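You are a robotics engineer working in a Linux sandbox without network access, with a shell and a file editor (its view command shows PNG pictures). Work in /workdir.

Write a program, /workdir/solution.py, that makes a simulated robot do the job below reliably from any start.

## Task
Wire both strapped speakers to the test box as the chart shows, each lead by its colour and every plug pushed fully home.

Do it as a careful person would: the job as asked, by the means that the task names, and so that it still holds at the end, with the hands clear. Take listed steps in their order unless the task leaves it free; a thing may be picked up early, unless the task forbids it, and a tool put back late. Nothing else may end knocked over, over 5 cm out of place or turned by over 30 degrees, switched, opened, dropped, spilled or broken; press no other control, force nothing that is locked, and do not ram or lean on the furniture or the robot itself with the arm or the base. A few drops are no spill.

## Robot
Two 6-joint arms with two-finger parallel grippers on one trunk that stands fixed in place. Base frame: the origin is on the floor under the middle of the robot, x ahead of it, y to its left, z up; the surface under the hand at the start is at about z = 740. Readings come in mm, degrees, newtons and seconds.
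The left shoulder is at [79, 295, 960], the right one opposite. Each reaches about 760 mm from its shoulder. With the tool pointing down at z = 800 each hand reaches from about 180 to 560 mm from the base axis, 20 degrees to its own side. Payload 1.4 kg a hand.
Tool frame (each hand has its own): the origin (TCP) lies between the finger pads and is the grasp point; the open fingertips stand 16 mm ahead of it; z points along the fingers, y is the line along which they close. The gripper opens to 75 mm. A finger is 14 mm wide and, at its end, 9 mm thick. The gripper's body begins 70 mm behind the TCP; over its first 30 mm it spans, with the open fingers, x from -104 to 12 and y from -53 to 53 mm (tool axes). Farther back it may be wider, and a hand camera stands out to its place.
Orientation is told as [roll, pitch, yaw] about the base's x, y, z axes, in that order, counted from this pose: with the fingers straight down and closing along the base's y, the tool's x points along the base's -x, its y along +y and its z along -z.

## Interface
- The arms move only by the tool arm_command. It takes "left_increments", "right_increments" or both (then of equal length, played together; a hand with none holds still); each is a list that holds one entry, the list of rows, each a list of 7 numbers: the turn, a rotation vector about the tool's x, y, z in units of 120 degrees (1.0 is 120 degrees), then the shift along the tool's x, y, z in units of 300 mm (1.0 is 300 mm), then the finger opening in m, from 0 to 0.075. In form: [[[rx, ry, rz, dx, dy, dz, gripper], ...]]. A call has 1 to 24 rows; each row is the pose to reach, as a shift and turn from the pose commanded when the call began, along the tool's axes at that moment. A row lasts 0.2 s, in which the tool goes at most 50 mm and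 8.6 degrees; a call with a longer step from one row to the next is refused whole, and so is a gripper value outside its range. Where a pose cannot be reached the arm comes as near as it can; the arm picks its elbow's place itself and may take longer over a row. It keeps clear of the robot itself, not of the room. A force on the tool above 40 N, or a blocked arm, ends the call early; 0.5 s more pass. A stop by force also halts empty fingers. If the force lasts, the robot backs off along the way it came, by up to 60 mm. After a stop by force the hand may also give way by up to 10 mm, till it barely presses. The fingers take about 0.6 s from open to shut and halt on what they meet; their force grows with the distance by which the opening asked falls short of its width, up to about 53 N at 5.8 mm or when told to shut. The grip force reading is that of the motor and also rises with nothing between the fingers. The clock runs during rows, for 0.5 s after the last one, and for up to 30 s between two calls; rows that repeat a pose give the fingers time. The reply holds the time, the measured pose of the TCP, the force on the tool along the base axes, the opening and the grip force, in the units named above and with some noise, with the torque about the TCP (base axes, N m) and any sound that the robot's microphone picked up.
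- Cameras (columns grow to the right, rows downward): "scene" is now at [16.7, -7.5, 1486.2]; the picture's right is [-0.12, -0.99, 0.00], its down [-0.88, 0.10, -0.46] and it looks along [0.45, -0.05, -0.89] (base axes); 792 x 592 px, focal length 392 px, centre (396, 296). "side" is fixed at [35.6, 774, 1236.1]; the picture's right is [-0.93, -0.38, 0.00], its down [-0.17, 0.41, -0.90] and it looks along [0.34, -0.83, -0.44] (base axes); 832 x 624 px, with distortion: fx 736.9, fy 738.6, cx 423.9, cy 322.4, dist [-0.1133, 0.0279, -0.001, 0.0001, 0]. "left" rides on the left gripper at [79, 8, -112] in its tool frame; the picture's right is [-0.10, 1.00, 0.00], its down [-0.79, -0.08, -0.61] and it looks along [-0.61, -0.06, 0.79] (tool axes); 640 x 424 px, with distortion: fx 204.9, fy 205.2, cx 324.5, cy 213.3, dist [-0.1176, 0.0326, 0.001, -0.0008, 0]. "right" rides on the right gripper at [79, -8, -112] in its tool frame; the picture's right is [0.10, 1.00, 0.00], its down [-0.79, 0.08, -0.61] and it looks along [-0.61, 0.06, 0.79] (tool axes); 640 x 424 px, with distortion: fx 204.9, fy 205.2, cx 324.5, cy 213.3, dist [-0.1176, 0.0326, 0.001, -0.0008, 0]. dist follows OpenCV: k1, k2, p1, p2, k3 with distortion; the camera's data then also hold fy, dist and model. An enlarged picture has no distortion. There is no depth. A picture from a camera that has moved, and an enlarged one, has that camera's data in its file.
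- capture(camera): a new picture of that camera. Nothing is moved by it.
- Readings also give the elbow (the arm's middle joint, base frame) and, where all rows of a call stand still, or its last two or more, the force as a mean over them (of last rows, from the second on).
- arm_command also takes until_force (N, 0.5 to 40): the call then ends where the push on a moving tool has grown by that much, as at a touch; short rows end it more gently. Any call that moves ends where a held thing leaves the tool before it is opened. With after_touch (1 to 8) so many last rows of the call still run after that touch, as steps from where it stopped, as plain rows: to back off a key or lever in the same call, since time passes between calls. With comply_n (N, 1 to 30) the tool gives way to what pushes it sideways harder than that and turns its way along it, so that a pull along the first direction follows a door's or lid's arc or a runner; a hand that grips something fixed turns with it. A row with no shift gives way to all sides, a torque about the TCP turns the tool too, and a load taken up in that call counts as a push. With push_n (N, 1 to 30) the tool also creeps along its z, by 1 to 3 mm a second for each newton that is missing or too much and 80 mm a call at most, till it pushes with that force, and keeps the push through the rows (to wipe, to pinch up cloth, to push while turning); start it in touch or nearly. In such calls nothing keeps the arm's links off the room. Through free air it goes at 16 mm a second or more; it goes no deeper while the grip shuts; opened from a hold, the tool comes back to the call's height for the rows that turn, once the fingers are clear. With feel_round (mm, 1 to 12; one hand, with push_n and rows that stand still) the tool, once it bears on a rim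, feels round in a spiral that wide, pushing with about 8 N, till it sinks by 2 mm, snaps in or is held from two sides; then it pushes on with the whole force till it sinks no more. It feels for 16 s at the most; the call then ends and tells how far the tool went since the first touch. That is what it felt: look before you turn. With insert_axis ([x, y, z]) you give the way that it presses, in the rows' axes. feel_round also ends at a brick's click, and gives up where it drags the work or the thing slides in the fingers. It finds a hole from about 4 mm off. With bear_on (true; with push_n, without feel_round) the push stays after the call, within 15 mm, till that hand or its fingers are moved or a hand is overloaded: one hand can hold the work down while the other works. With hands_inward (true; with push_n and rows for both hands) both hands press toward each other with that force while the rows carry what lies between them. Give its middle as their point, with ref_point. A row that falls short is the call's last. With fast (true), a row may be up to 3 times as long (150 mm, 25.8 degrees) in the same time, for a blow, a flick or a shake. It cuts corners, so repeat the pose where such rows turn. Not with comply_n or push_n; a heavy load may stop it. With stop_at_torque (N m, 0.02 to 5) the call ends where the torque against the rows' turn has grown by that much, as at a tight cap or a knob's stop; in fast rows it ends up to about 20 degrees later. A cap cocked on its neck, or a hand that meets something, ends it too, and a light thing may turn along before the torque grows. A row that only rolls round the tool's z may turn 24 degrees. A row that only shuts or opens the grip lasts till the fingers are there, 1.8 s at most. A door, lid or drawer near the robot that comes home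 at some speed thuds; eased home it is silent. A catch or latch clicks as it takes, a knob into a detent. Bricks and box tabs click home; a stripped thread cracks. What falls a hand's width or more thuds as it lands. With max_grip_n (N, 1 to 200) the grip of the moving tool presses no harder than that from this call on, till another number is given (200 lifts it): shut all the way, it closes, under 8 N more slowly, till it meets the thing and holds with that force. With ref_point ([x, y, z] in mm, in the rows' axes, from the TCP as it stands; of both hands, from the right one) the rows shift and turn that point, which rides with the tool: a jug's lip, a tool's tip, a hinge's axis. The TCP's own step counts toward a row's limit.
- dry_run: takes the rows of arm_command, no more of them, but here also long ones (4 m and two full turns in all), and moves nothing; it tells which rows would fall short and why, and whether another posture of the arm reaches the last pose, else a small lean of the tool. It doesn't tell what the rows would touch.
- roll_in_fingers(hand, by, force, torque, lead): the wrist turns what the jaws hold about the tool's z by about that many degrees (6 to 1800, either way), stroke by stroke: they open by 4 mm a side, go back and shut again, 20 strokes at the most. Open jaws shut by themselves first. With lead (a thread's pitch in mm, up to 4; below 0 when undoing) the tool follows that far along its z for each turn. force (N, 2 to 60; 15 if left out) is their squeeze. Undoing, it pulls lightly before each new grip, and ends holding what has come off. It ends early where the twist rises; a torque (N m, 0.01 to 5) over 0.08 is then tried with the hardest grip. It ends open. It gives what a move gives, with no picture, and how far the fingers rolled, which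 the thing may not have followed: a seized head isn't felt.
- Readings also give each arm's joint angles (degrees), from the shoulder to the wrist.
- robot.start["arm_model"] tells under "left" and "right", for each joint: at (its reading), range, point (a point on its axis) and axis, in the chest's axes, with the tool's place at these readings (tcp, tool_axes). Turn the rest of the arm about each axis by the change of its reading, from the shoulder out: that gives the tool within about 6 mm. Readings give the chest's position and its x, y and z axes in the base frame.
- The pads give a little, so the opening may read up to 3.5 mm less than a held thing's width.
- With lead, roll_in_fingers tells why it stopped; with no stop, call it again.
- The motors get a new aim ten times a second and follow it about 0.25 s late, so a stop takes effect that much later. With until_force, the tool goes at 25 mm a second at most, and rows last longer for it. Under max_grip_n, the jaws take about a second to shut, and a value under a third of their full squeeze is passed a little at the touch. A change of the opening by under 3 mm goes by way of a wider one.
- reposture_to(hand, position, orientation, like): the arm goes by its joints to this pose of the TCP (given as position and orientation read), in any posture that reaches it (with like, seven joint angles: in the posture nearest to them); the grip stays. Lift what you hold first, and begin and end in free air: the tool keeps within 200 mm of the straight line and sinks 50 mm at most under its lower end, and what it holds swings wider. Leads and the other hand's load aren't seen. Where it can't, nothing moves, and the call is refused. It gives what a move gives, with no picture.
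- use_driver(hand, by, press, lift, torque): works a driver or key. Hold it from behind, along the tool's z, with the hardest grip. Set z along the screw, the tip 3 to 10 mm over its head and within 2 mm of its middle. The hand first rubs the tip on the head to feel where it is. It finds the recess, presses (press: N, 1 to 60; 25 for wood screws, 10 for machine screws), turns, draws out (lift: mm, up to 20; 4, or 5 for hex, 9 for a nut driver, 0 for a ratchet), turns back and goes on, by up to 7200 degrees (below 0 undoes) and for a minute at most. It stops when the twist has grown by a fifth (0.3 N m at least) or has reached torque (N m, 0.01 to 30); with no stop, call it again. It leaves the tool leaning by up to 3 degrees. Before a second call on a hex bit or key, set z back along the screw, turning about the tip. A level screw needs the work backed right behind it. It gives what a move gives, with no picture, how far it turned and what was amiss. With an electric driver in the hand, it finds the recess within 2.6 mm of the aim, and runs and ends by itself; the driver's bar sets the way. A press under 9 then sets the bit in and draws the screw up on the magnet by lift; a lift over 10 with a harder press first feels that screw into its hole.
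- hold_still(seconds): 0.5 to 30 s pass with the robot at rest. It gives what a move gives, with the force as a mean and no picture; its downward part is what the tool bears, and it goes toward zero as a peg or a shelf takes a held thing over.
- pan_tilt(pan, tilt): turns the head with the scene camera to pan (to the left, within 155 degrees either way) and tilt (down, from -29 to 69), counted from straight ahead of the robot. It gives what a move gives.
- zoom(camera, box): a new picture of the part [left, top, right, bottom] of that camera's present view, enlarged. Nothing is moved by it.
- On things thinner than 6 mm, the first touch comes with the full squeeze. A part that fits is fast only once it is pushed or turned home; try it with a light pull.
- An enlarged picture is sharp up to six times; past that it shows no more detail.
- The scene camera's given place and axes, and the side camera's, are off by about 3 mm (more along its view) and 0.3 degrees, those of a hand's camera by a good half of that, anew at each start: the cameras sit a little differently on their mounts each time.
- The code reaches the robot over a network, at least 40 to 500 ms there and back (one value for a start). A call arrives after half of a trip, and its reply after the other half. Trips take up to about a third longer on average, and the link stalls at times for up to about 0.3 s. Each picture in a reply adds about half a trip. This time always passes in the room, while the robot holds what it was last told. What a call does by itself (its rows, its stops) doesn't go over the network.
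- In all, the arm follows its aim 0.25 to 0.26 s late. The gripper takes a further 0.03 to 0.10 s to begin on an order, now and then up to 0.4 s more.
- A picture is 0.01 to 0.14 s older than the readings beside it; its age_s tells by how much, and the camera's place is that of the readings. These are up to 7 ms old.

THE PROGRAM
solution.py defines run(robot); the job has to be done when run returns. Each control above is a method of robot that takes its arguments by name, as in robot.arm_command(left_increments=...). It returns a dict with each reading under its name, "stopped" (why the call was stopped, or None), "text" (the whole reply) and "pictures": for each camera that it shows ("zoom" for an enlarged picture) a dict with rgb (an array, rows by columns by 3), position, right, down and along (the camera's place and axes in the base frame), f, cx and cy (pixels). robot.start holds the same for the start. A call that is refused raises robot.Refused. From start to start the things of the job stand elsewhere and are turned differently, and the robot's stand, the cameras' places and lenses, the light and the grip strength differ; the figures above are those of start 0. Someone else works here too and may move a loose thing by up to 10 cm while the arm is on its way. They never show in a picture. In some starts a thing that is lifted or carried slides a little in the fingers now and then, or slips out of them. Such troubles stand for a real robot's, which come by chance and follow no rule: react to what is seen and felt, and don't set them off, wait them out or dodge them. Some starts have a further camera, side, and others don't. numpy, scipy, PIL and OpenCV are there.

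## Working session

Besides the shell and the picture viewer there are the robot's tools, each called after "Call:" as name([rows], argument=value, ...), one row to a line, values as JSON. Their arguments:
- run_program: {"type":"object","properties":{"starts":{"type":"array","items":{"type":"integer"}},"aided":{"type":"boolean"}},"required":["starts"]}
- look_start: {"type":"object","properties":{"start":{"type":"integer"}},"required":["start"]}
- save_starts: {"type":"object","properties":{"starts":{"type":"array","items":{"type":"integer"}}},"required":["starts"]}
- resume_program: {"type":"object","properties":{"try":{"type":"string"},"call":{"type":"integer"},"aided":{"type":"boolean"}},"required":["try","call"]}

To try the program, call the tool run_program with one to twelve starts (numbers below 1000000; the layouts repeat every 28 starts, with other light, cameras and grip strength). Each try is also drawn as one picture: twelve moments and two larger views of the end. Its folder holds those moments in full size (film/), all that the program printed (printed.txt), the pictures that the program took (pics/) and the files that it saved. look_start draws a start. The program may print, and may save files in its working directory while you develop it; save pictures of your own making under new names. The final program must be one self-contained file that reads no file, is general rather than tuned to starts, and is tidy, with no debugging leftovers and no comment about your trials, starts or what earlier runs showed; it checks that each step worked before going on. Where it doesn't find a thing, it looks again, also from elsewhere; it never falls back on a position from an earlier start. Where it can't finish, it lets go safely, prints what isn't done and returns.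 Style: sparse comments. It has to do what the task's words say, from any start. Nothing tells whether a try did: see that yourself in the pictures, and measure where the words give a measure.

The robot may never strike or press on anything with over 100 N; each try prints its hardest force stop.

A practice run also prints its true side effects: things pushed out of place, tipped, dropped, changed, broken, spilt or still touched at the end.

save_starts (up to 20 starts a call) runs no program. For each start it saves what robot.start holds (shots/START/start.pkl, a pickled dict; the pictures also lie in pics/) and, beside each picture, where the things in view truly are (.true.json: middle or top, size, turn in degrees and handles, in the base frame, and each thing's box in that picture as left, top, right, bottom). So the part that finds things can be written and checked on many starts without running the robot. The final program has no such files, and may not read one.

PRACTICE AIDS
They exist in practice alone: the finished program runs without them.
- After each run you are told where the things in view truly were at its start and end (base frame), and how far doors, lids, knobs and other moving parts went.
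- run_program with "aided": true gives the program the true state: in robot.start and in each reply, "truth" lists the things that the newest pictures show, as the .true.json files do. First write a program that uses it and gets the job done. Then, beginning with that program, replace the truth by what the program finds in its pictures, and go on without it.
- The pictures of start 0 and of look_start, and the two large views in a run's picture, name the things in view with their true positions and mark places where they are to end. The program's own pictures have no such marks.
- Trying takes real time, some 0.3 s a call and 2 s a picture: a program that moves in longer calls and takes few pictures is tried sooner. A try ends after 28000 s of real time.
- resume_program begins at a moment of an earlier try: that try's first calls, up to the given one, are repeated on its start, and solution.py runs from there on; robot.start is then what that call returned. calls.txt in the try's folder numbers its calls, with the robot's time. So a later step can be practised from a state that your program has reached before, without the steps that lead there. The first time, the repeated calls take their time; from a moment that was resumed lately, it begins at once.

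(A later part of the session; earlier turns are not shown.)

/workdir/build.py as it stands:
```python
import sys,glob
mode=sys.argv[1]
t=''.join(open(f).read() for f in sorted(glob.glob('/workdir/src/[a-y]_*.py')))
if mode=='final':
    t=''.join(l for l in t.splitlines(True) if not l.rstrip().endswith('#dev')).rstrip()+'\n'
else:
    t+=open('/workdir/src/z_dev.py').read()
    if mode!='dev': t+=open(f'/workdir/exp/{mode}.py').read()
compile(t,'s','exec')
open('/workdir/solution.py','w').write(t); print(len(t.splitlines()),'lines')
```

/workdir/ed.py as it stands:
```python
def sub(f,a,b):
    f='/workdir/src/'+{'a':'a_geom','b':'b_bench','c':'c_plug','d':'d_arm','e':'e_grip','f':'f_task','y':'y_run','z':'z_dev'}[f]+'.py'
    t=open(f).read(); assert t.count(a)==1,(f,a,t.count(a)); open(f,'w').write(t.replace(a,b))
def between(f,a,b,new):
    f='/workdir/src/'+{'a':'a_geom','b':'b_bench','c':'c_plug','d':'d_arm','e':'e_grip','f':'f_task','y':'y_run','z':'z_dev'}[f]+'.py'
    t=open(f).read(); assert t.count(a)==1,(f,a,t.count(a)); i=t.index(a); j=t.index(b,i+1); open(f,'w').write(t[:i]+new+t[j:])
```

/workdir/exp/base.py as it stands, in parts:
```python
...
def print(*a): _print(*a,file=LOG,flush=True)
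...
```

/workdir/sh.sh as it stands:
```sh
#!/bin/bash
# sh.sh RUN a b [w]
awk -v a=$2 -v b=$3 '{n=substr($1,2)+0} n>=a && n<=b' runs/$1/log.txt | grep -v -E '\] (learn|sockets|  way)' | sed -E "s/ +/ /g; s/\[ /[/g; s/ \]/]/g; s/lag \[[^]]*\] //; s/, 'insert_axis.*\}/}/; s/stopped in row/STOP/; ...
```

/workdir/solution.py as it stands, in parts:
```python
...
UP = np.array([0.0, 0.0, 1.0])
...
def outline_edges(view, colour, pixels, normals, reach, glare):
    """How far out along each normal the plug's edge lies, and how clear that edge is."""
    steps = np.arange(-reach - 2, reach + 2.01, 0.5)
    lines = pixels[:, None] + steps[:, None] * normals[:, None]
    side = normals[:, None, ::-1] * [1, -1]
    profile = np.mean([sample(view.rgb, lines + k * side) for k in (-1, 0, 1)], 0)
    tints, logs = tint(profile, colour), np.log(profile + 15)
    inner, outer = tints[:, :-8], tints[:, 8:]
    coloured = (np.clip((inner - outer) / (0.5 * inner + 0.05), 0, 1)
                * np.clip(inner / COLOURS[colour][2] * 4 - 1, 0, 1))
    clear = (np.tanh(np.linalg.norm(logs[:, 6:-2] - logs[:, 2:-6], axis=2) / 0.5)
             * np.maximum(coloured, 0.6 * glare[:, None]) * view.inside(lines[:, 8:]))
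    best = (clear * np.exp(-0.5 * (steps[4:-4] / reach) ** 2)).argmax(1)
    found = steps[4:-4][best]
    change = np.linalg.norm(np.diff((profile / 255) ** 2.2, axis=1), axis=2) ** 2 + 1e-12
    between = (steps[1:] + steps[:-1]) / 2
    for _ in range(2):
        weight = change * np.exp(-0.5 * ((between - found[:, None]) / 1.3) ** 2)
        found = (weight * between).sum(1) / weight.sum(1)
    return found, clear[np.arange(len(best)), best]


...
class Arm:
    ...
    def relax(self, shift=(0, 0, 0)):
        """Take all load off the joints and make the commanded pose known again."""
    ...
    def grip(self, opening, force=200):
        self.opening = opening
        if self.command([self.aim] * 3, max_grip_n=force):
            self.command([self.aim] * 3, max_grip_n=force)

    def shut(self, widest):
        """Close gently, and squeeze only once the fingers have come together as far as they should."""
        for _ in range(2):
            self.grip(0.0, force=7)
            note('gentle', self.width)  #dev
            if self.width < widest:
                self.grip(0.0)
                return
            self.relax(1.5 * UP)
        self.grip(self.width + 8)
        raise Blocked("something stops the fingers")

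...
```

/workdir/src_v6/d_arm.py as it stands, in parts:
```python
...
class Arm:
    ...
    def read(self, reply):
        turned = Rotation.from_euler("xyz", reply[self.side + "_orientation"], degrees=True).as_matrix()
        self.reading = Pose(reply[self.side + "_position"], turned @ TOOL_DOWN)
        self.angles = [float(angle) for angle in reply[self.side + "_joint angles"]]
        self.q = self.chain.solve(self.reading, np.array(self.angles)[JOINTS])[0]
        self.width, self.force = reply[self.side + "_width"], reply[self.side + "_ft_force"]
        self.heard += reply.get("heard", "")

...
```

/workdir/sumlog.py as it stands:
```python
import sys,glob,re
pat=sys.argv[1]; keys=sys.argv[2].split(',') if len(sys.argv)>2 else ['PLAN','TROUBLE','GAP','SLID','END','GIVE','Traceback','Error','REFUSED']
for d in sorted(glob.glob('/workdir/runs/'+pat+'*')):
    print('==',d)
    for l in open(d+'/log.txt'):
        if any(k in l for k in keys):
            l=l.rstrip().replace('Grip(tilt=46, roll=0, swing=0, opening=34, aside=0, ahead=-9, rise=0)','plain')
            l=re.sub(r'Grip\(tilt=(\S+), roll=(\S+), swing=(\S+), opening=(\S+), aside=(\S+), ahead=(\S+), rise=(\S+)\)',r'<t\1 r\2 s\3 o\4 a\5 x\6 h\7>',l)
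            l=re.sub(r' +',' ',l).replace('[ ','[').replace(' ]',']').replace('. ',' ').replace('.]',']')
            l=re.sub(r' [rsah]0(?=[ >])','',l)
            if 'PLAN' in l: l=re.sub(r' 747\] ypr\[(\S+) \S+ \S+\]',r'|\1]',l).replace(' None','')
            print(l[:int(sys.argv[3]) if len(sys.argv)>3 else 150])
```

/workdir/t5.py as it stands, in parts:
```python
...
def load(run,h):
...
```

```bash
cd /workdir && python - <<'E'
from ed import *
sub('d',"""        for _ in range(2):
            self.grip(0.0, force=7)
""","""        if self.force[2] > 13:
            self.relax()
        for _ in range(2):
            self.grip(0.0, force=7)
""")
sub('d',"self.relax(1.5 * UP)","self.relax(UP)")
E
python build.py dev && python -m py_compile solution.py
```

```text
1792 lines
```

Call:
run_program(starts=[141,146,148,152,153,154,155,156,157,161,165,167])

```text
start 141: the program ran to its end; ended at 1087 s after 792 calls; force stops 1, the hardest at 40 N; side effects: none; picture: runs/027_start141/film.png
truly, at the start (base frame, mm): green audio lead middle [337.0, -103.0, 744.0]; green audio plug middle [222.0, 20.0, 747.0], turned 117.0 degrees; green audio plug middle [259.0, 44.0, 747.0], turned 165.0 degrees; blue audio lead middle [260.0, 239.0, 743.0]; blue audio plug middle [344.0, 87.0, 747.0], turned 128.0 degrees; blue audio plug middle [379.0, 113.0, 747.0], turned -35.0 degrees; red power lead middle [297.0, 270.0, 743.0]; red power plug middle [242.0, 99.0, 747.0], turned -101.0 degrees; red power plug middle [289.0, 109.0, 747.0], turned -93.0 degrees; yellow power lead middle [281.0, -196.0, 743.0]; yellow power plug middle [278.0, -25.0, 747.0], turned 89.0 degrees; yellow power plug middle [321.0, -29.0, 747.0], turned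 132.0 degrees; wiring chart middle [701.0, 75.0, 873.0], turned -93.0 degrees
truly, at the end (base frame, mm): green audio lead middle [292.0, 174.0, 759.0]; green audio plug middle [438.0, 343.0, 787.0], turned 90.0 degrees; green audio plug middle [438.0, 75.0, 788.0], turned -27.0 degrees; blue audio lead middle [297.0, -4.0, 759.0]; blue audio plug middle [438.0, -205.0, 788.0], turned 135.0 degrees; blue audio plug middle [438.0, 165.0, 788.0], turned -125.0 degrees; red power lead middle [287.0, 152.0, 756.0]; red power plug middle [436.0, 15.0, 788.0], turned 172.0 degrees; red power plug middle [436.0, 287.0, 788.0], turned -178.0 degrees; yellow power lead middle [289.0, -144.0, 754.0]; yellow power plug middle [436.0, -75.0, 788.0], turned -154.0 degrees; yellow power plug middle [436.0, -265.0, 788.0], turned -3.0 degrees
Trying again: the green cord isn't where it was
Trying again: the green cord isn't where it was
All eight plugs are home.

start 146: the program ran to its end; ended at 781 s after 625 calls; force stops 0; side effects: none; picture: runs/027_start146/film.png
truly, at the start (base frame, mm): green audio lead middle [192.0, -178.0, 723.0]; green audio plug middle [269.0, -27.0, 747.0], turned -118.0 degrees; green audio plug middle [305.0, -53.0, 747.0], turned -64.0 degrees; blue audio lead middle [456.0, 256.0, 743.0]; blue audio plug middle [425.0, 85.0, 747.0], turned -60.0 degrees; blue audio plug middle [469.0, 82.0, 747.0], turned -63.0 degrees; red power lead middle [196.0, 354.0, 730.0]; red power plug middle [253.0, 194.0, 747.0], turned -126.0 degrees; red power plug middle [292.0, 215.0, 747.0], turned -149.0 degrees; yellow power lead middle [411.0, -199.0, 743.0]; yellow power plug middle [411.0, -39.0, 747.0], turned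 134.0 degrees; yellow power plug middle [454.0, -30.0, 747.0], turned 101.0 degrees
truly, at the end (base frame, mm): green audio lead middle [361.0, 141.0, 762.0]; green audio plug middle [488.0, 343.0, 788.0], turned -87.0 degrees; green audio plug middle [488.0, 75.0, 788.0], turned -64.0 degrees; blue audio lead middle [370.0, -10.0, 760.0]; blue audio plug middle [488.0, 165.0, 788.0], turned 113.0 degrees; blue audio plug middle [488.0, -205.0, 788.0], turned 164.0 degrees; red power lead middle [333.0, 151.0, 757.0]; red power plug middle [485.0, 15.0, 789.0], turned -16.0 degrees; red power plug middle [486.0, 287.0, 788.0], turned 143.0 degrees; yellow power lead middle [339.0, -181.0, 757.0]; yellow power plug middle [486.0, -265.0, 788.0], turned -15.0 degrees; yellow power plug middle [486.0, -75.0, 788.0], turned -131.0 degrees
All eight plugs are home.

start 148: the program ran to its end; ended at 706 s after 671 calls; force stops 0; side effects: none; picture: runs/027_start148/film.png
truly, at the start (base frame, mm): green audio lead middle [346.0, -304.0, 743.0]; green audio plug middle [271.0, -147.0, 747.0], turned -92.0 degrees; green audio plug middle [313.0, -134.0, 747.0], turned 132.0 degrees; blue audio lead middle [343.0, 282.0, 744.0]; blue audio plug middle [441.0, 135.0, 747.0], turned -51.0 degrees; blue audio plug middle [473.0, 174.0, 747.0], turned -49.0 degrees; red power lead middle [383.0, 268.0, 743.0]; red power plug middle [342.0, 101.0, 747.0], turned 120.0 degrees; red power plug middle [383.0, 98.0, 747.0], turned -58.0 degrees; yellow power lead middle [298.0, -339.0, 744.0]; yellow power plug middle [369.0, -184.0, 747.0], turned -119.0 degrees; yellow power plug middle [406.0, -206.0, 747.0], turned -121.0 degrees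; radio module middle [-25.0, 630.0, 760.0], turned 0.0 degrees
truly, at the end (base frame, mm): green audio lead middle [377.0, 29.0, 765.0]; green audio plug middle [488.0, 243.0, 788.0], turned -175.0 degrees; green audio plug middle [488.0, -25.0, 788.0], turned -87.0 degrees; blue audio lead middle [375.0, -115.0, 764.0]; blue audio plug middle [488.0, 65.0, 788.0], turned -95.0 degrees; blue audio plug middle [488.0, -305.0, 788.0], turned -75.0 degrees; red power lead middle [339.0, 70.0, 755.0]; red power plug middle [486.0, -85.0, 788.0], turned -100.0 degrees; red power plug middle [485.0, 187.0, 787.0], turned -90.0 degrees; yellow power lead middle [336.0, -225.0, 758.0]; yellow power plug middle [486.0, -175.0, 788.0], turned -2.0 degrees; yellow power plug middle [486.0, -365.0, 788.0], turned 173.0 degrees; radio module middle [-25.0, 630.0, 760.0], turned 0.0 degrees
All eight plugs are home.

start 152: the program ran to its end; ended at 714 s after 506 calls; force stops 1, the hardest at 40 N; side effects: none; picture: runs/027_start152/film.png
truly, at the start (base frame, mm): green audio lead middle [391.0, -194.0, 744.0]; green audio plug middle [304.0, -38.0, 747.0], turned -178.0 degrees; green audio plug middle [346.0, -32.0, 747.0], turned -114.0 degrees; blue audio lead middle [373.0, 225.0, 743.0]; blue audio plug middle [442.0, 66.0, 747.0], turned -51.0 degrees; blue audio plug middle [480.0, 88.0, 747.0], turned 116.0 degrees; red power lead middle [263.0, 371.0, 739.0]; red power plug middle [327.0, 213.0, 747.0], turned -141.0 degrees; red power plug middle [366.0, 234.0, 747.0], turned -131.0 degrees; yellow power lead middle [427.0, -201.0, 743.0]; yellow power plug middle [409.0, -33.0, 747.0], turned -46.0 degrees; yellow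 power plug middle [451.0, -30.0, 747.0], turned 47.0 degrees
truly, at the end (base frame, mm): green audio lead middle [414.0, 136.0, 763.0]; green audio plug middle [538.0, 343.0, 788.0], turned -88.0 degrees; green audio plug middle [537.0, 75.0, 788.0], turned -90.0 degrees; blue audio lead middle [412.0, 18.0, 760.0]; blue audio plug middle [538.0, -205.0, 788.0], turned 127.0 degrees; blue audio plug middle [538.0, 165.0, 788.0], turned -116.0 degrees; red power lead middle [407.0, 146.0, 760.0]; red power plug middle [536.0, 287.0, 788.0], turned -107.0 degrees; red power plug middle [536.0, 15.0, 788.0], turned -77.0 degrees; yellow power lead middle [400.0, -106.0, 760.0]; yellow power plug middle [535.0, -75.0, 788.0], turned -102.0 degrees; yellow power plug middle [536.0, -264.0, 788.0], turned 140.0 degrees
All eight plugs are home.

start 153: the program ran to its end; ended at 1283 s after 1037 calls; force stops 0; side effects: none; picture: runs/027_start153/film.png
truly, at the start (base frame, mm): green audio lead middle [339.0, -278.0, 743.0]; green audio plug middle [291.0, -111.0, 747.0], turned -56.0 degrees; green audio plug middle [335.0, -104.0, 747.0], turned -47.0 degrees; blue audio lead middle [391.0, 220.0, 743.0]; blue audio plug middle [340.0, 58.0, 747.0], turned 77.0 degrees; blue audio plug middle [383.0, 47.0, 747.0], turned 72.0 degrees; red power lead middle [280.0, 325.0, 743.0]; red power plug middle [233.0, 160.0, 747.0], turned 42.0 degrees; red power plug middle [276.0, 153.0, 747.0], turned 41.0 degrees; yellow power lead middle [274.0, -180.0, 743.0]; yellow power plug middle [268.0, -10.0, 747.0], turned 85.0 degrees; yellow power plug middle [311.0, -15.0, 747.0], turned 79.0 degrees
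truly, at the end (base frame, mm): green audio lead middle [305.0, 158.0, 758.0]; green audio plug middle [438.0, 343.0, 788.0], turned 51.0 degrees; green audio plug middle [438.0, 75.0, 788.0], turned -41.0 degrees; blue audio lead middle [314.0, 25.0, 761.0]; blue audio plug middle [437.0, -205.0, 788.0], turned -97.0 degrees; blue audio plug middle [438.0, 165.0, 788.0], turned -174.0 degrees; red power lead middle [283.0, 145.0, 756.0]; red power plug middle [436.0, 15.0, 788.0], turned -146.0 degrees; red power plug middle [436.0, 287.0, 788.0], turned 168.0 degrees; yellow power lead middle [274.0, -172.0, 755.0]; yellow power plug middle [436.0, -75.0, 788.0], turned 37.0 degrees; yellow power plug middle [436.0, -265.0, 788.0], turned 1.0 degrees
Trying again: another lead hung on the green plug
All eight plugs are home.

start 154: the program ran to its end; ended at 539 s after 514 calls; force stops 0; side effects: none; picture: runs/027_start154/film.png
truly, at the start (base frame, mm): green audio lead middle [221.0, -282.0, 741.0]; green audio plug middle [275.0, -117.0, 747.0], turned -19.0 degrees; green audio plug middle [315.0, -136.0, 747.0], turned -26.0 degrees; blue audio lead middle [299.0, 102.0, 743.0]; blue audio plug middle [391.0, -48.0, 747.0], turned 118.0 degrees; blue audio plug middle [423.0, -17.0, 747.0], turned -30.0 degrees; red power lead middle [323.0, 197.0, 743.0]; red power plug middle [245.0, 44.0, 747.0], turned -108.0 degrees; red power plug middle [287.0, 30.0, 747.0], turned 8.0 degrees; yellow power lead middle [419.0, -344.0, 743.0]; yellow power plug middle [408.0, -173.0, 747.0], turned 101.0 degrees; yellow power plug middle [452.0, -176.0, 747.0], turned 131.0 degrees
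truly, at the end (base frame, mm): green audio lead middle [332.0, 88.0, 758.0]; green audio plug middle [488.0, 243.0, 788.0], turned 85.0 degrees; green audio plug middle [488.0, -25.0, 788.0], turned -63.0 degrees; blue audio lead middle [395.0, -56.0, 764.0]; blue audio plug middle [488.0, -305.0, 788.0], turned -90.0 degrees; blue audio plug middle [488.0, 65.0, 788.0], turned -101.0 degrees; red power lead middle [340.0, 55.0, 757.0]; red power plug middle [486.0, -85.0, 788.0], turned -94.0 degrees; red power plug middle [486.0, 187.0, 788.0], turned 116.0 degrees; yellow power lead middle [336.0, -266.0, 758.0]; yellow power plug middle [486.0, -365.0, 788.0], turned 68.0 degrees; yellow power plug middle [486.0, -175.0, 788.0], turned -60.0 degrees; radio module middle [-25.0, 630.0, 760.0], turned 0.0 degrees
All eight plugs are home.

start 155: the program ran to its end; ended at 683 s after 683 calls; force stops 2, the hardest at 40 N; side effects: none; picture: runs/027_start155/film.png
truly, at the start (base frame, mm): green audio lead middle [423.0, -119.0, 743.0]; green audio plug middle [312.0, 16.0, 747.0], turned -140.0 degrees; green audio plug middle [351.0, 37.0, 747.0], turned -157.0 degrees; blue audio lead middle [506.0, 324.0, 743.0]; blue audio plug middle [448.0, 160.0, 747.0], turned -69.0 degrees; blue audio plug middle [491.0, 151.0, 747.0], turned -72.0 degrees; red power lead middle [300.0, 324.0, 743.0]; red power plug middle [308.0, 153.0, 747.0], turned 61.0 degrees; red power plug middle [351.0, 161.0, 747.0], turned 60.0 degrees; yellow power lead middle [477.0, -200.0, 744.0]; yellow power plug middle [474.0, -30.0, 747.0], turned -96.0 degrees; yellow power plug middle [517.0, -31.0, 747.0], turned -75.0 degrees
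truly, at the end (base frame, mm): green audio lead middle [443.0, 120.0, 767.0]; green audio plug middle [538.0, 343.0, 788.0], turned 71.0 degrees; green audio plug middle [537.0, 75.0, 788.0], turned -85.0 degrees; blue audio lead middle [397.0, -19.0, 758.0]; blue audio plug middle [538.0, -205.0, 788.0], turned -175.0 degrees; blue audio plug middle [538.0, 165.0, 788.0], turned -124.0 degrees; red power lead middle [383.0, 155.0, 756.0]; red power plug middle [536.0, 15.0, 788.0], turned -55.0 degrees; red power plug middle [536.0, 287.0, 788.0], turned 131.0 degrees; yellow power lead middle [398.0, -136.0, 758.0]; yellow power plug middle [536.0, -265.0, 788.0], turned 63.0 degrees; yellow power plug middle [536.0, -75.0, 788.0], turned -142.0 degrees
All eight plugs are home.

start 156: the program ran to its end; ended at 713 s after 748 calls; force stops 0; side effects: none; picture: runs/027_start156/film.png
truly, at the start (base frame, mm): green audio lead middle [151.0, -307.0, 732.0]; green audio plug middle [219.0, -149.0, 747.0], turned -71.0 degrees; green audio plug middle [257.0, -172.0, 747.0], turned -34.0 degrees; blue audio lead middle [233.0, 195.0, 743.0]; blue audio plug middle [323.0, 46.0, 747.0], turned 124.0 degrees; blue audio plug middle [358.0, 73.0, 747.0], turned -30.0 degrees; red power lead middle [330.0, 242.0, 744.0]; red power plug middle [229.0, 104.0, 747.0], turned -117.0 degrees; red power plug middle [269.0, 82.0, 747.0], turned -120.0 degrees; yellow power lead middle [309.0, -270.0, 743.0]; yellow power plug middle [323.0, -99.0, 747.0], turned 93.0 degrees; yellow power plug middle [366.0, -108.0, 747.0], turned 123.0 degrees; wiring chart middle [702.0, 3.0, 873.0], turned -86.0 degrees
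truly, at the end (base frame, mm): green audio lead middle [304.0, 189.0, 758.0]; green audio plug middle [438.0, 25.0, 788.0], turned 82.0 degrees; green audio plug middle [438.0, 293.0, 788.0], turned 76.0 degrees; blue audio lead middle [302.0, -44.0, 759.0]; blue audio plug middle [438.0, -255.0, 788.0], turned -144.0 degrees; blue audio plug middle [438.0, 115.0, 788.0], turned -104.0 degrees; red power lead middle [310.0, 41.0, 762.0]; red power plug middle [436.0, -35.0, 788.0], turned -97.0 degrees; red power plug middle [436.0, 237.0, 788.0], turned -112.0 degrees; yellow power lead middle [278.0, -188.0, 757.0]; yellow power plug middle [436.0, -125.0, 788.0], turned -52.0 degrees; yellow power plug middle [436.0, -314.0, 788.0], turned -52.0 degrees
All eight plugs are home.

start 157: the program ran to its end; ended at 1100 s after 988 calls; force stops 2, the hardest at 40 N; side effects: none; picture: runs/027_start157/film.png
truly, at the start (base frame, mm): green audio lead middle [187.0, -297.0, 743.0]; green audio plug middle [209.0, -118.0, 747.0], turned 76.0 degrees; green audio plug middle [235.0, -140.0, 747.0], turned 66.0 degrees; blue audio lead middle [407.0, 376.0, 743.0]; blue audio plug middle [365.0, 207.0, 747.0], turned -64.0 degrees; blue audio plug middle [408.0, 202.0, 747.0], turned -67.0 degrees; red power lead middle [179.0, 170.0, 741.0]; red power plug middle [261.0, 20.0, 747.0], turned -162.0 degrees; red power plug middle [297.0, 46.0, 747.0], turned -154.0 degrees; yellow power lead middle [294.0, -167.0, 743.0]; yellow power plug middle [360.0, -14.0, 747.0], turned 158.0 degrees; yellow power plug middle [402.0, -29.0, 747.0], turned 83.0 degrees
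truly, at the end (base frame, mm): green audio lead middle [300.0, 213.0, 759.0]; green audio plug middle [438.0, 75.0, 788.0], turned 157.0 degrees; green audio plug middle [438.0, 343.0, 788.0], turned 62.0 degrees; blue audio lead middle [326.0, -18.0, 760.0]; blue audio plug middle [438.0, 165.0, 788.0], turned 127.0 degrees; blue audio plug middle [438.0, -205.0, 788.0], turned 99.0 degrees; red power lead middle [304.0, 153.0, 758.0]; red power plug middle [436.0, 287.0, 788.0], turned 169.0 degrees; red power plug middle [436.0, 15.0, 788.0], turned -107.0 degrees; yellow power lead middle [281.0, -139.0, 755.0]; yellow power plug middle [436.0, -75.0, 788.0], turned -77.0 degrees; yellow power plug middle [436.0, -265.0, 788.0], turned -43.0 degrees
Trying again: the blue plug doesn't enter black AUX
Trying again: the fingers shut to 16.8 mm, not on the blue plug
All eight plugs are home.

start 161: the program ran to its end; ended at 811 s after 774 calls; force stops 0; side effects: none; picture: runs/027_start161/film.png
truly, at the start (base frame, mm): green audio lead middle [414.0, -285.0, 743.0]; green audio plug middle [322.0, -138.0, 747.0], turned -31.0 degrees; green audio plug middle [363.0, -119.0, 747.0], turned -31.0 degrees; blue audio lead middle [455.0, 358.0, 743.0]; blue audio plug middle [416.0, 207.0, 747.0], turned -74.0 degrees; blue audio plug middle [452.0, 182.0, 747.0], turned 79.0 degrees; red power lead middle [363.0, 263.0, 743.0]; red power plug middle [389.0, 102.0, 747.0], turned 79.0 degrees; red power plug middle [433.0, 103.0, 747.0], turned 108.0 degrees; yellow power lead middle [506.0, -74.0, 743.0]; yellow power plug middle [471.0, 85.0, 747.0], turned 111.0 degrees; yellow power plug middle [513.0, 99.0, 747.0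], turned 104.0 degrees
truly, at the end (base frame, mm): green audio lead middle [392.0, 168.0, 757.0]; green audio plug middle [538.0, 343.0, 788.0], turned -14.0 degrees; green audio plug middle [538.0, 75.0, 788.0], turned -83.0 degrees; blue audio lead middle [441.0, -5.0, 760.0]; blue audio plug middle [538.0, -205.0, 788.0], turned 47.0 degrees; blue audio plug middle [538.0, 165.0, 788.0], turned -105.0 degrees; red power lead middle [401.0, 128.0, 758.0]; red power plug middle [536.0, 15.0, 788.0], turned -96.0 degrees; red power plug middle [536.0, 287.0, 788.0], turned -81.0 degrees; yellow power lead middle [393.0, -113.0, 768.0]; yellow power plug middle [536.0, -75.0, 788.0], turned -61.0 degrees; yellow power plug middle [535.0, -265.0, 788.0], turned -23.0 degrees; radio module middle [25.0, 730.0, 760.0], turned 0.0 degrees
Trying again: the fingers don't get down to the blue plug
Trying again: the fingers shut to 0.0 mm, not on the green cord
Trying again: the fingers shut to 14.8 mm, not on the green plug
All eight plugs are home.

start 165: the program ran to its end; ended at 895 s after 614 calls; force stops 0; side effects: none; picture: runs/027_start165/film.png
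truly, at the start (base frame, mm): green audio lead middle [254.0, -318.0, 743.0]; green audio plug middle [282.0, -147.0, 747.0], turned -71.0 degrees; green audio plug middle [324.0, -159.0, 747.0], turned -72.0 degrees; blue audio lead middle [362.0, 177.0, 743.0]; blue audio plug middle [416.0, 12.0, 747.0], turned -32.0 degrees; blue audio plug middle [456.0, 31.0, 747.0], turned -35.0 degrees; red power lead middle [214.0, 112.0, 741.0]; red power plug middle [235.0, -58.0, 747.0], turned -165.0 degrees; red power plug middle [278.0, -48.0, 747.0], turned -170.0 degrees; yellow power lead middle [399.0, -275.0, 743.0]; yellow power plug middle [371.0, -105.0, 747.0], turned 106.0 degrees; yellow power plug middle [415.0, -104.0, 747.0], turned 137.0 degrees
truly, at the end (base frame, mm): green audio lead middle [362.0, -9.0, 761.0]; green audio plug middle [488.0, 193.0, 788.0], turned 97.0 degrees; green audio plug middle [488.0, -75.0, 788.0], turned -40.0 degrees; blue audio lead middle [363.0, -131.0, 758.0]; blue audio plug middle [488.0, -355.0, 788.0], turned -104.0 degrees; blue audio plug middle [488.0, 15.0, 788.0], turned -129.0 degrees; red power lead middle [343.0, 23.0, 758.0]; red power plug middle [486.0, -135.0, 788.0], turned 58.0 degrees; red power plug middle [486.0, 137.0, 788.0], turned -158.0 degrees; yellow power lead middle [415.0, -382.0, 758.0]; yellow power plug middle [486.0, -225.0, 788.0], turned -161.0 degrees; yellow power plug middle [486.0, -415.0, 788.0], turned -171.0 degrees; radio module middle [-25.0, 580.0, 760.0], turned 0.0 degrees
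All eight plugs are home.

start 167: the program ran to its end; ended at 683 s after 623 calls; force stops 2, the hardest at 40 N; side effects: none; picture: runs/027_start167/film.png
truly, at the start (base frame, mm): green audio lead middle [324.0, -302.0, 743.0]; green audio plug middle [265.0, -138.0, 747.0], turned -43.0 degrees; green audio plug middle [308.0, -129.0, 747.0], turned -43.0 degrees; blue audio lead middle [449.0, 207.0, 743.0]; blue audio plug middle [412.0, 38.0, 747.0], turned -62.0 degrees; blue audio plug middle [456.0, 34.0, 747.0], turned -65.0 degrees; red power lead middle [234.0, 107.0, 742.0]; red power plug middle [307.0, -49.0, 747.0], turned -155.0 degrees; red power plug middle [344.0, -25.0, 747.0], turned -158.0 degrees; yellow power lead middle [414.0, -324.0, 743.0]; yellow power plug middle [372.0, -158.0, 747.0], turned 111.0 degrees; yellow power plug middle [416.0, -153.0, 747.0], turned 142.0 degrees
truly, at the end (base frame, mm): green audio lead middle [355.0, 48.0, 761.0]; green audio plug middle [488.0, 243.0, 788.0], turned 21.0 degrees; green audio plug middle [488.0, -25.0, 788.0], turned -82.0 degrees; blue audio lead middle [376.0, -114.0, 761.0]; blue audio plug middle [488.0, 65.0, 788.0], turned -151.0 degrees; blue audio plug middle [488.0, -305.0, 788.0], turned 175.0 degrees; red power lead middle [333.0, 54.0, 756.0]; red power plug middle [485.0, -85.0, 788.0], turned -43.0 degrees; red power plug middle [486.0, 187.0, 788.0], turned 174.0 degrees; yellow power lead middle [394.0, -317.0, 760.0]; yellow power plug middle [486.0, -175.0, 788.0], turned -126.0 degrees; yellow power plug middle [486.0, -365.0, 788.0], turned 167.0 degrees; radio module middle [-25.0, 630.0, 760.0], turned 0.0 degrees
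Trying again: another lead hung on the red plug
All eight plugs are home.
```

```bash
cd /workdir && cat > t32.py <<'E'
import re,glob,collections,sys
for f in sorted(glob.glob('runs/%s*/log.txt'%sys.argv[1])):
    d=collections.defaultdict(list); L=open(f).read().split('\n')
    for l in L:
        m=re.match(r'\[(\d+) p\d+\] GAP (\d) \[\s*(\S+)',l)
        if m: d[int(m[2])].append(-float(m[3]))
    print(f[9:17],' '.join('%d:%s'%(k,'%.1f'%v[-1] if max(v)<0.7 else '%.1f>%.1f'%(max(v),v[-1])) for k,v in sorted(d.items())))
    for i,l in enumerate(L):
        if 'passed its limit' in l or 'blocked' in l:
            prev=[x for x in L[:i] if ' mv ' in x][-1]
            short=lambda x: re.sub(r'\s+',' ',re.sub(r'lag \[.*?\]|stopped in|\(\w+ hand\).*?\)|; the com.*?(?=\{|$)','',x))[:150]
            print('     ',short(prev)); print('   ! ',short(l)+' '+(re.search(r'\{.*?\}',l) or [''])[0])
E
python t32.py 027
```

```text
start141 0:0.8>0.6 1:1.3>0.9 2:0.3 4:0.1 5:0.3 7:0.1 8:0.1 9:0.5
      [545 p130] mv r [ 296.8 -258.4 757.3] ypr[-90.2 0. -0.4] F [-2.2, -0.1, 9.0] w 12.8 
   !  [546 p130] mv r [ 299.5 -257.6 758.2] ypr[-90.1 -0.1 0.2] F [2.0, -0.2, -0.4] w 19.8 row 1 {'max_grip_n': 200}  {'max_grip_n': 200}
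start146 0:-0.0 1:0.4 2:-0.1 4:0.1 5:-0.0 7:0.1 8:0.3 9:-0.0
start148 0:-0.1 1:1.1>1.1 2:-0.1 4:-0.3 5:0.2 7:0.0 8:-0.1 9:0.3
start152 0:-0.0 1:0.4 2:0.4 4:0.5 5:0.1 7:0.3 8:0.3 9:0.3
      [407 p106] mv r [531.9 73.2 801. ] ypr[ 1.4 42.5 -2.6] F [-20.3, -5.9, 2.6] w 12.4 {'push_n': 11, 'insert_axis': [-0.6034997676684385, 0.0842576201224
   !  [408 p106] mv r [528.7 74.7 803.6] ypr[ 2.5 41.5 -3.4] F [1.7, 1.7, 0.2] w 12.4 row 8 {'push_n': 14, 'insert_axis': [-0.5525589682725328, 0.1150864666 {'push_n': 14, 'insert_axis': [-0.5525589682725328, 0.115086466639213, 0.8254899707313808]}
start153 0:1.4>-0.1 1:2.0>0.6 2:-0.4 4:6.4>-0.6 5:-1.8 7:0.2 8:-0.1 9:0.5
start154 0:-0.1 1:0.3 2:-0.0 4:-0.7 5:0.0 7:0.1 8:-0.1 9:0.3
start155 0:0.0 1:0.4 2:0.2 4:0.5 5:-0.1 7:0.2 8:-0.0 9:0.5
      [458 p96] mv r [529.9 73. 801.3] ypr[ 1.6 39.6 -3.1] F [-21.3, -8.2, 1.7] w 12.5 {'push_n': 11, 'insert_axis': [-0.6381413577979828, 0.074576234964469
   !  [459 p96] mv r [525.7 77. 799. ] ypr[ 4.2 35. -5.1] F [11.0, 15.4, 2.2] w 12.5 row 16 {'push_n': 14, 'insert_axis': [-0.588220486915431, 0.10089580811 {'push_n': 14, 'insert_axis': [-0.588220486915431, 0.10089580811875837, 0.8023818883032177]}
      [525 p112] mv l [331.8 151.8 759.9] ypr[-72.7 46.3 -1. ] F [-6.3, 3.6, 12.5] w 19.3 
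   !  [526 p112] mv l [332.2 152.1 759.9] ypr[-72.7 46.5 -1. ] F [-0.4, 0.8, -0.3] w 16.0 row 1 {'max_grip_n': 7}  {'max_grip_n': 7}
start156 0:0.4 1:0.4 2:0.4 4:-0.2 5:-0.0 7:0.8>0.3 8:0.2 9:0.4
start157 0:0.0 1:0.8>0.7 2:0.2 4:-0.0 5:0.2 7:0.2 8:-0.8 9:0.5
      [706 p151] mv r [ 233.6 -147.1 766.3] ypr[94.6 46. 0. ] F [-0.3, -1.2, 8.1] w 24.7 
   !  [708 p152] mv r [ 233. -146.3 766.8] ypr[94.3 46.2 0.3] F [0.4, 0.9, -2.9] w 20.4 row 1 {'max_grip_n': 7}  {'max_grip_n': 7}
      [848 p176] mv l [250.4 32.1 755.6] ypr[65.1 0.2 0.6] F [0.7, 1.7, 12.2] w 19.4 
   !  [849 p176] mv l [249.6 32.6 756.3] ypr[65. 0.2 0.8] F [0.1, 0.8, 1.2] w 16.6 row 1 {'max_grip_n': 7}  {'max_grip_n': 7}
start161 0:0.1 1:0.4 2:0.3 4:-2.0 5:-0.4 7:0.2 8:1.2>-0.6 9:0.1
start165 0:-0.1 1:0.2 2:0.2 4:0.2 5:0.0 7:0.0 8:0.1 9:0.4
      [388 p98] mv r [ 458.3 -351.9 794.2] ypr[-1.4 47.7 0.8] F [-3.5, 1.5, -2.9] w 12.5 
   !  [389 p98] mv r [ 448.9 -350.5 787.1] ypr[-1.8 45. 1.2] F [0.0, -0.4, 0.0] w 12.5 row 2 (right hand): the arm was blocked 
start167 0:-0.0 1:0.1 2:0.2 4:-0.1 5:0.1 7:0.0 8:0.3 9:0.4
      [451 p119] mv l [296.1 -80.2 759.7] ypr[-68.9 46. 0.1] F [-6.1, 11.0, 9.5] w 19.6 
   !  [452 p119] mv l [294.9 -82.8 760. ] ypr[-68.5 46.7 -1. ] F [0.7, -0.8, -0.6] w 3.4 row 3 {'max_grip_n': 7}  {'max_grip_n': 7}
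      [528 p135] mv r [ 258.5 -150.3 775.7] ypr[70.7 46. -1.9] F [-1.1, 1.7, -6.5] w 33.5 
   !  [529 p135] mv r [ 253.3 -152.3 762.8] ypr[69.7 45. -0.3] F [-0.1, -0.1, 0.1] w 33.5 row 4  
```

```bash
cd /workdir && grep -h -o "passed its limit at [0-9]* N" runs/0*/log.txt | sort | uniq -c; grep -n "limit at [0-9][0-9][0-9]\|limit at [5-9][0-9]\|limit at 4[1-9]" runs/0*/log.txt | cut -c1-200; python - <<'E'
import pickle,numpy as np,glob
out=[]
for f in glob.glob('runs/027_start15*/rec.pkl'):
    s,log,mv=pickle.load(open(f,'rb')); last=None
    for name,k,o in log:
        if isinstance(o,dict) and 'time_s' in o:
            if name=='arm_command' and 'max_grip_n' in k and last:
                side='left' if 'left_increments' in k else 'right'
                out.append((k['max_grip_n'],round(last[side+'_width']),round(o[side+'_width']),round(o['time_s']-last['time_s'],1)))
            last=o
import collections
d=collections.defaultdict(list)
for a,b,c,t in out: d[(a,b,c)].append(t)
for k in sorted(d):
    if len(d[k])>2: print(k,np.min(d[k]),np.median(d[k]))
E
```

```text
      1 passed its limit at 162 N
     58 passed its limit at 40 N
      2 passed its limit at 41 N
      2 passed its limit at 42 N
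      2 passed its limit at 44 N
      4 passed its limit at 48 N
runs/019_start49/log.txt:97:[122 p32]   mv l [444.6  40.1 774.5] ypr[-88.1  -7.   -3.8] lag [ 0.  0. -0.  0.  0.  0.] F [-2.2, 0.7, 5.2] w 25.8 stopped in row 11 (left hand): the force on the tool pas
runs/019_start49/log.txt:98:[122 p32] GIVE UP the left arm was stopped: stopped in row 11 (left hand): the force on the tool passed its limit at 48 N (the readings are from after the stop); the comman
runs/023_start36/log.txt:824:[1078 p214]   mv l [486.7 138.8 802.2] ypr[10.5 52.3  6.8] lag [0. 0. 0. 0. 0. 0.] F [-1.0, -0.8, 1.9] w 24.5 stopped in row 2 (left hand): the force on the tool passed it
runs/023_start36/log.txt:825:[1078 p214] TROUBLE the left arm was stopped: stopped in row 2 (left hand): the force on the tool passed its limit at 41 N (the readings are from after the stop); the comm
runs/023_start36/log.txt:857:[1157 p223]   mv l [482.1 130.7 797.4] ypr[12.5 47.7  0.6] lag [0. 0. 0. 0. 0. 0.] F [-1.8, -1.1, 1.7] w 33.4 stopped in row 1 (left hand): the force on the tool passed it
runs/023_start36/log.txt:858:[1157 p223] TROUBLE the left arm was stopped: stopped in row 1 (left hand): the force on the tool passed its limit at 44 N (the readings are from after the stop); the comm
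runs/023_start36/log.txt:872:[1195 p227]   mv l [486.8 132.1 802.5] ypr[10.4 51.6  5.3] lag [0. 0. 0. 0. 0. 0.] F [0.1, -1.8, 1.6] w 24.8 stopped in row 1 (left hand): the force on the tool passed its
runs/023_start36/log.txt:873:[1195 p227] TROUBLE the left arm was stopped: stopped in row 1 (left hand): the force on the tool passed its limit at 48 N (the readings are from after the stop); the comm
runs/023_start36/log.txt:887:[1233 p231]   mv l [486.9 135.2 803.8] ypr[11.  51.2  4.4] lag [0. 0. 0. 0. 0. 0.] F [-2.2, -1.2, 0.9] w 24.9 stopped in row 1 (left hand): the force on the tool passed it
runs/023_start36/log.txt:888:[1233 p231] TROUBLE the left arm was stopped: stopped in row 1 (left hand): the force on the tool passed its limit at 42 N (the readings are from after the stop); the comm
runs/023_start87/log.txt:476:[490 p111]   mv r [236.5 -50.3 784.9] ypr[102.8  49.5  -1.3] lag [0. 0. 0. 0. 0. 0.] F [1.2, 2.1, -4.0] w 15.6 stopped in row 1 (right hand): the force on the tool passed 
(7, 20, 3) 2.2 2.8
(7, 25, 14) 1.9 2.7
(7, 26, 14) 1.9 2.5
(7, 33, 13) 2.8 2.95
(7, 33, 14) 2.9 3.2
(7, 34, 13) 2.5 2.8
(7, 34, 14) 2.4 3.05
(200, 2, 23) 1.4 1.55
(200, 3, 3) 1.1 1.2
(200, 4, 2) 1.3 1.3
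(200, 12, 26) 1.1 1.5
(200, 12, 27) 1.2 1.45
(200, 12, 34) 1.4 1.8
(200, 13, 12) 1.2 1.3
(200, 13, 13) 1.1 1.3
(200, 13, 26) 1.2 1.6
(200, 13, 27) 1.2 1.4
(200, 13, 34) 1.3 1.5
(200, 14, 12) 1.2 1.35
(200, 14, 13) 1.1 1.3
```

```bash
cd /workdir && n=$(grep -n "limit at 162" runs/023_start87/log.txt | head -1 | sed 's/^[0-9]*:\[\([0-9]*\).*/\1/'); ./sh.sh 023_start87 $((n-12)) $((n+2)) 170; echo; ./sh.sh 027_start167 521 532 170
```

```text
[478 p107] plug [0.7 0.4 0.5] ypr[-0. 0.8 0.2] 0.86 0.83
[479 p107] mv r [215. -47.1 788.] ypr[105.4 46. 0.1] F [2.0, 0.1, 3.0] w 33.8 
[480 p108] plug [0.4 0.8 0.6] ypr[0.2 0.2 1.3] 0.88 0.78
[481 p108] mv r [215.2 -48.6 773.5] ypr[105.3 45.8 0.4] F [-2.5, -1.3, 5.1] w 33.8 
[482 p108] mv r [215.4 -47.3 774.] ypr[105.1 46.1 0.3] F [3.0, 1.1, 0.6] w 33.8 
[483 p108] mv r [216.3 -48.1 774.1] ypr[105.1 46. 0.3] F [-0.6, 2.1, -5.3] w 33.8 
[484 p108] mv r [213.3 -51. 759.9] ypr[104.4 45.7 1.2] F [-1.2, -2.7, 7.9] w 33.8 
[485 p109] plug low [2.11 -5.09 0.1] [2.4 -5.4 0.1] ypr[-0. 0.3 0.1] 0.52
[486 p109] mv r [213.5 -50.5 759.8] ypr[104.2 46.1 1.5] F [-5.2, -5.9, 11.5] w 33.4 
[487 p110] plug low [1.67 -5.08 0.14] [2.2 -5.2 0.1] ypr[0.1 0. -0.2] 0.5
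[488 p110] mv r [213.1 -49.9 759.9] ypr[104.2 46.1 1.6] F [-6.6, -10.1, 14.6] w 33.2 
[489 p111] plug low [1.1 -5.17 0.19] [1.8 -5.1 0.1] ypr[0.1 -0. -0.3] 0.5
[490 p111] mv r [236.5 -50.3 784.9] ypr[102.8 49.5 -1.3] F [1.2, 2.1, -4.0] w 15.6 STOP 1 (right hand): the force on the tool passed its limit at 162 N 
[491 p111] mv r [236.9 -49.8 785.6] ypr[102.8 49.5 -1.4] F [1.0, 1.5, -3.4] w 0.1 
[491 p111] TROUBLE the fingers shut to 0.1 mm, not on the green plug
[492 p111] mv r [237.5 -49.1 786.] ypr[103. 49.7 -1.8] F [2.1, 1.8, -2.4] w 11.8 

[522 p133] mv r [257.7 -154.4 851.3] ypr[69.5 45.1 -0.5] F [-0.2, -1.9, 3.8] w 33.5 
[523 p134] plug [1. 2.9 0.1] ypr[-0.4 0.8 1.4] 0.99 0.93
[524 p134] mv r [251.9 -151.8 783.3] ypr[69.7 45.2 0.] F [2.0, -2.7, 5.2] w 33.5 
[525 p135] plug [-0.7 -0.9 1.2] ypr[-0.3 -0.9 1.6] 1.0 0.95
[526 p135] mv r [250.3 -151.9 768.7] ypr[68.2 45. 1.2] F [0.9, -0.3, 5.3] w 33.5 
[527 p135] mv r [251.4 -151.3 770.5] ypr[67.7 45.3 0.9] F [2.4, -0.7, -4.7] w 33.5 
[528 p135] mv r [258.5 -150.3 775.7] ypr[70.7 46. -1.9] F [-1.1, 1.7, -6.5] w 33.5 
[529 p135] mv r [253.3 -152.3 762.8] ypr[69.7 45. -0.3] F [-0.1, -0.1, 0.1] w 33.5 STOP 4 (right hand): the force on the tool passed its limit at 40 N 
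[530 p135] mv r [253.3 -152.4 762.8] ypr[69.7 44.9 -0.3] F [-0.5, 0.6, 0.4] w 33.5 relax 
[531 p136] plug low [3.06 -0.95 -2.39] [3.1 -1.2 -2.3] ypr[-1.1 0.2 1.3] 0.92
[532 p136] mv r [253. -150.7 762.6] ypr[68.5 45.9 0.] F [0.6, -1.9, 5.5] w 33.5 
```

```bash
cd /workdir && n=$(grep -n "GAP 1" runs/027_start148/log.txt | head -1 | sed 's/^[0-9]*:\[\([0-9]*\).*/\1/'); ./sh.sh 027_start148 $n $((n+45)) 150 | grep -v -E "learn|sockets|GAP [02-9]"; python sumlog.py 027_start153 PLAN,TROUBLE,GAP,END 120 | grep -v -E "GAP [25789]"; grep -h -c "pop" runs/02[567]*/log.txt | tr '\n' ' '
```

```text
[627 p157] GAP 1 [-0.9 -0.3 -0.] ypr[0.7 -1.6 4.8] 0.99
[635 p165] SURVEY seated [0, 1, 2, 4, 5, 7, 8, 9] home [0, 2, 4, 5, 7, 8, 9] 
[636 p166] GAP 1 [-0.9 -0.3 -0.] ypr[0.7 -1.6 4.8] 0.99
[638 p166] mv l [467.5 192.3 897.8] ypr[0. 54.1 -0.5] F [0.2, 0.0, 3.8] w 26.7 
[639 p167] plug [0.6 -0.9 -2.2] ypr[-0.4 -0.1 -0.3] 1.0 0.93
[640 p167] mv l [465.2 191.5 826.1] ypr[-0.8 53.7 0.2] F [-1.0, 0.8, 3.9] w 26.7 
[641 p168] plug [1.5 0.1 -0.5] ypr[0.1 0.4 -0.4] 0.98 0.96
[642 p168] mv l [466.2 192. 810.6] ypr[-0.5 54. 0.1] F [-2.5, 0.5, 4.6] w 26.7 
[643 p168] mv l [464.4 193.3 809.] ypr[-1.1 53.3 0.7] F [1.8, -0.9, -4.0] w 26.7 
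[644 p168] mv l [466.2 190.7 811.1] ypr[-0.6 54. 0.] F [-0.7, 2.1, 0.5] w 26.7 
[645 p168] mv l [466. 191.8 796.5] ypr[-0.3 54. -0.2] F [-2.0, 0.4, 4.2] w 26.7 
[646 p169] plug low [0.74 0.4 0.24] [2.3 0.7 0.2] ypr[0.1 0.9 0.4] 0.86
[647 p169] mv l [465.7 191.7 796.3] ypr[-0.3 54. -0.4] F [-0.7, 0.4, 4.0] w 13.7 {'max_grip_n': 7} 
[647 p169] gentle 13.7
[648 p169] mv l [465.8 191.9 796.3] ypr[-0.3 54. -0.4] F [-0.3, -1.1, 1.6] w 12.8 {'max_grip_n': 200} 
[649 p169] mv l [466.2 192.2 796.7] ypr[-0.3 54.1 -0.3] F [-2.3, 0.7, 2.5] w 12.8 
[649 p169] push 2.5 [8.73 0.01 0.25] 
[650 p169] mv l [466.6 192.1 797.] ypr[-0.1 54.2 -0.3] F [-7.1, 3.3, 2.4] w 12.8 
[650 p169] push 5 [9.16 0.07 0.62] 
[651 p169] mv l [467.1 192.9 797.3] ypr[0.1 54.4 -0.1] F [-7.9, 0.2, 4.1] w 12.8 
[651 p169] push 7.5 [9.7 1.16 1.07] 
[652 p169] mv l [467.9 192.9 797.1] ypr[-0.5 53.9 0.7] F [-18.1, 4.1, 7.6] w 12.8 {'push_n': 8} 
[652 p169] push 8 [10.42 1.37 0.49] 
[653 p169] mv l [468.9 193.1 797.4] ypr[-0.9 53.7 1.5] F [-22.5, 3.8, 7.9] w 12.8 {'push_n': 11} 
[653 p169] push 11 [11.39 1.78 0.73] 
[654 p169] mv l [469.5 193.6 797.9] ypr[-1.1 53.8 1.7] F [-24.6, 3.2, 7.5] w 12.8 {'push_n': 14} 
[654 p169] push 14 [11.99 2.34 1.22] 
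[655 p169] mv l [470.1 194. 798.] ypr[-1.1 53.8 1.8] F [-29.2, 3.6, 8.1] w 12.8 {'push_n': 16} 
[655 p169] push 16 [12.59 2.8 1.31] 
[656 p169] mv l [466.3 192.4 796.5] ypr[-1.6 52.9 2.1] F [2.0, -2.3, -1.5] w 12.8 relax 
[657 p169] mv l [466. 191.9 796.5] ypr[-1.6 53.1 2.] F [3.8, -0.8, -0.4] w 26.6 {'max_grip_n': 200} 
[658 p169] mv l [426.2 192.2 866.2] ypr[-1.8 52.9 1.9] F [5.0, -1.1, -2.4] w 26.6 
[660 p169] mv l [268.8 449.8 998.2] ypr[0.1 11.9 0.1] F [-3.4, -3.0, -3.8] w 26.6 
[662 p171] SURVEY seated [0, 1, 2, 4, 5, 7, 8, 9] home [0, 2, 4, 5, 7, 8, 9] 
[663 p172] GAP 1 [-1.1 -0.4 -0.1] ypr[1. -1.5 5.5] 0.98
[665 p174] GAP 1 [-1.1 -0.4 -0.1] ypr[1. -1.5 5.5] 0.98
[671 p180] END real 788 cpu 53 sim None
== /workdir/runs/027_start153
[57 p14] PLAN blue [378.3 42.4|-105] left <t0 o34 x-2> [360.3 -20|-90]
[91 p23] PLAN blue [357.4 -20.1|-91.5] left plain 2
[136 p36] PLAN yellow [305.9 -21|84.5] right plain 9
[182 p48] PLAN red [271.6 146.6|-99.6] left plain 1
[229 p60] PLAN yellow [262.4 -16.5|83.2] right plain 7
[334 p72] PLAN blue [335.7 53.5|-103.5] left plain [360.3 -20|-30]
[364 p79] PLAN green [330.5 -112.7|98.6] right <t23 o34 x-9> [300.3 -40|90]
[396 p87] PLAN green [301.1 -43.8|99.1] right plain 4
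[491 p108] GAP 4 [-6.4 -0.2 0] ypr[2.6 -0.6 -0.1] 0.92
[524 p115] PLAN red [228.1 153.4|-99.1] left plain 5
[576 p129] PLAN blue [359.2 -23.3|-41.4] left <t46 o20 x-52 h0.0> [360.3 -160|-45]
[609 p133] PLAN blue [342.3 -173.9|-76] left plain [360.3 -220|-60]
[641 p142] PLAN blue [363.7 -223.8|-69.8] right plain 8
[727 p162] PLAN green [281.9 -116.8|70] right <t46 o20 x-52 h0.0> [360.3 -140|-30]
[758 p166] PLAN green [349 -156.9|-60.4] left plain 0
[786 p173] TROUBLE another lead hung on the green plug
[794 p175] PLAN green [347.5 -150.3|-64.4] left <t46 o20 x-34 h0.0> [300.3 -240|-90]
[830 p179] PLAN green [300.8 -228.2|-115.1] left <t46 o34 x7 h5> [240.3 -200|-90]
[858 p186] PLAN green [264.3 -181.1|-122.2] left <t46 o25 x-9> 0
[933 p205] GAP 0 [-1.4 -0.3 -0] ypr[0.7 -0.1 1.6] 0.98
[934 p206] GAP 1 [-2 -0.4 -0] ypr[1.9 -2.1 2.3] 0.99
[936 p208] GAP 4 [0.7 0.5 0.1] ypr[0.7 0.4 1.5] 0.92
[943 p215] GAP 0 [-1.4 -0.3 -0] ypr[0.7 -0.2 1.5] 0.97
[970 p221] GAP 0 [0.1 -0 -0] ypr[0.2 0.2 3.1] 0.98
[971 p222] GAP 1 [-2 -0.4 -0] ypr[1.8 -2 2.3] 0.99
[1000 p229] GAP 1 [-1.3 -0.3 -0] ypr[0.9 -1.3 3.4] 0.95
[1029 p236] GAP 1 [-0.6 -0.2 -0] ypr[1.7 -2.3 2.3] 0.98
[1030 p237] GAP 0 [0.1 -0 -0] ypr[0.4 0.1 2.5] 0.98
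[1031 p238] GAP 1 [-0.6 -0.2 -0] ypr[1.7 -2.3 2.3] 0.98
[1033 p240] GAP 4 [0.6 0.5 0.1] ypr[0.8 0.2 1.1] 0.91
[1037 p244] END real 1262 cpu 67 sim None
0 0 0 0 0 0 0 0 0 0 0 0 0 0 0 0 0 0 0 0 0 0 0 0 0 0 
```

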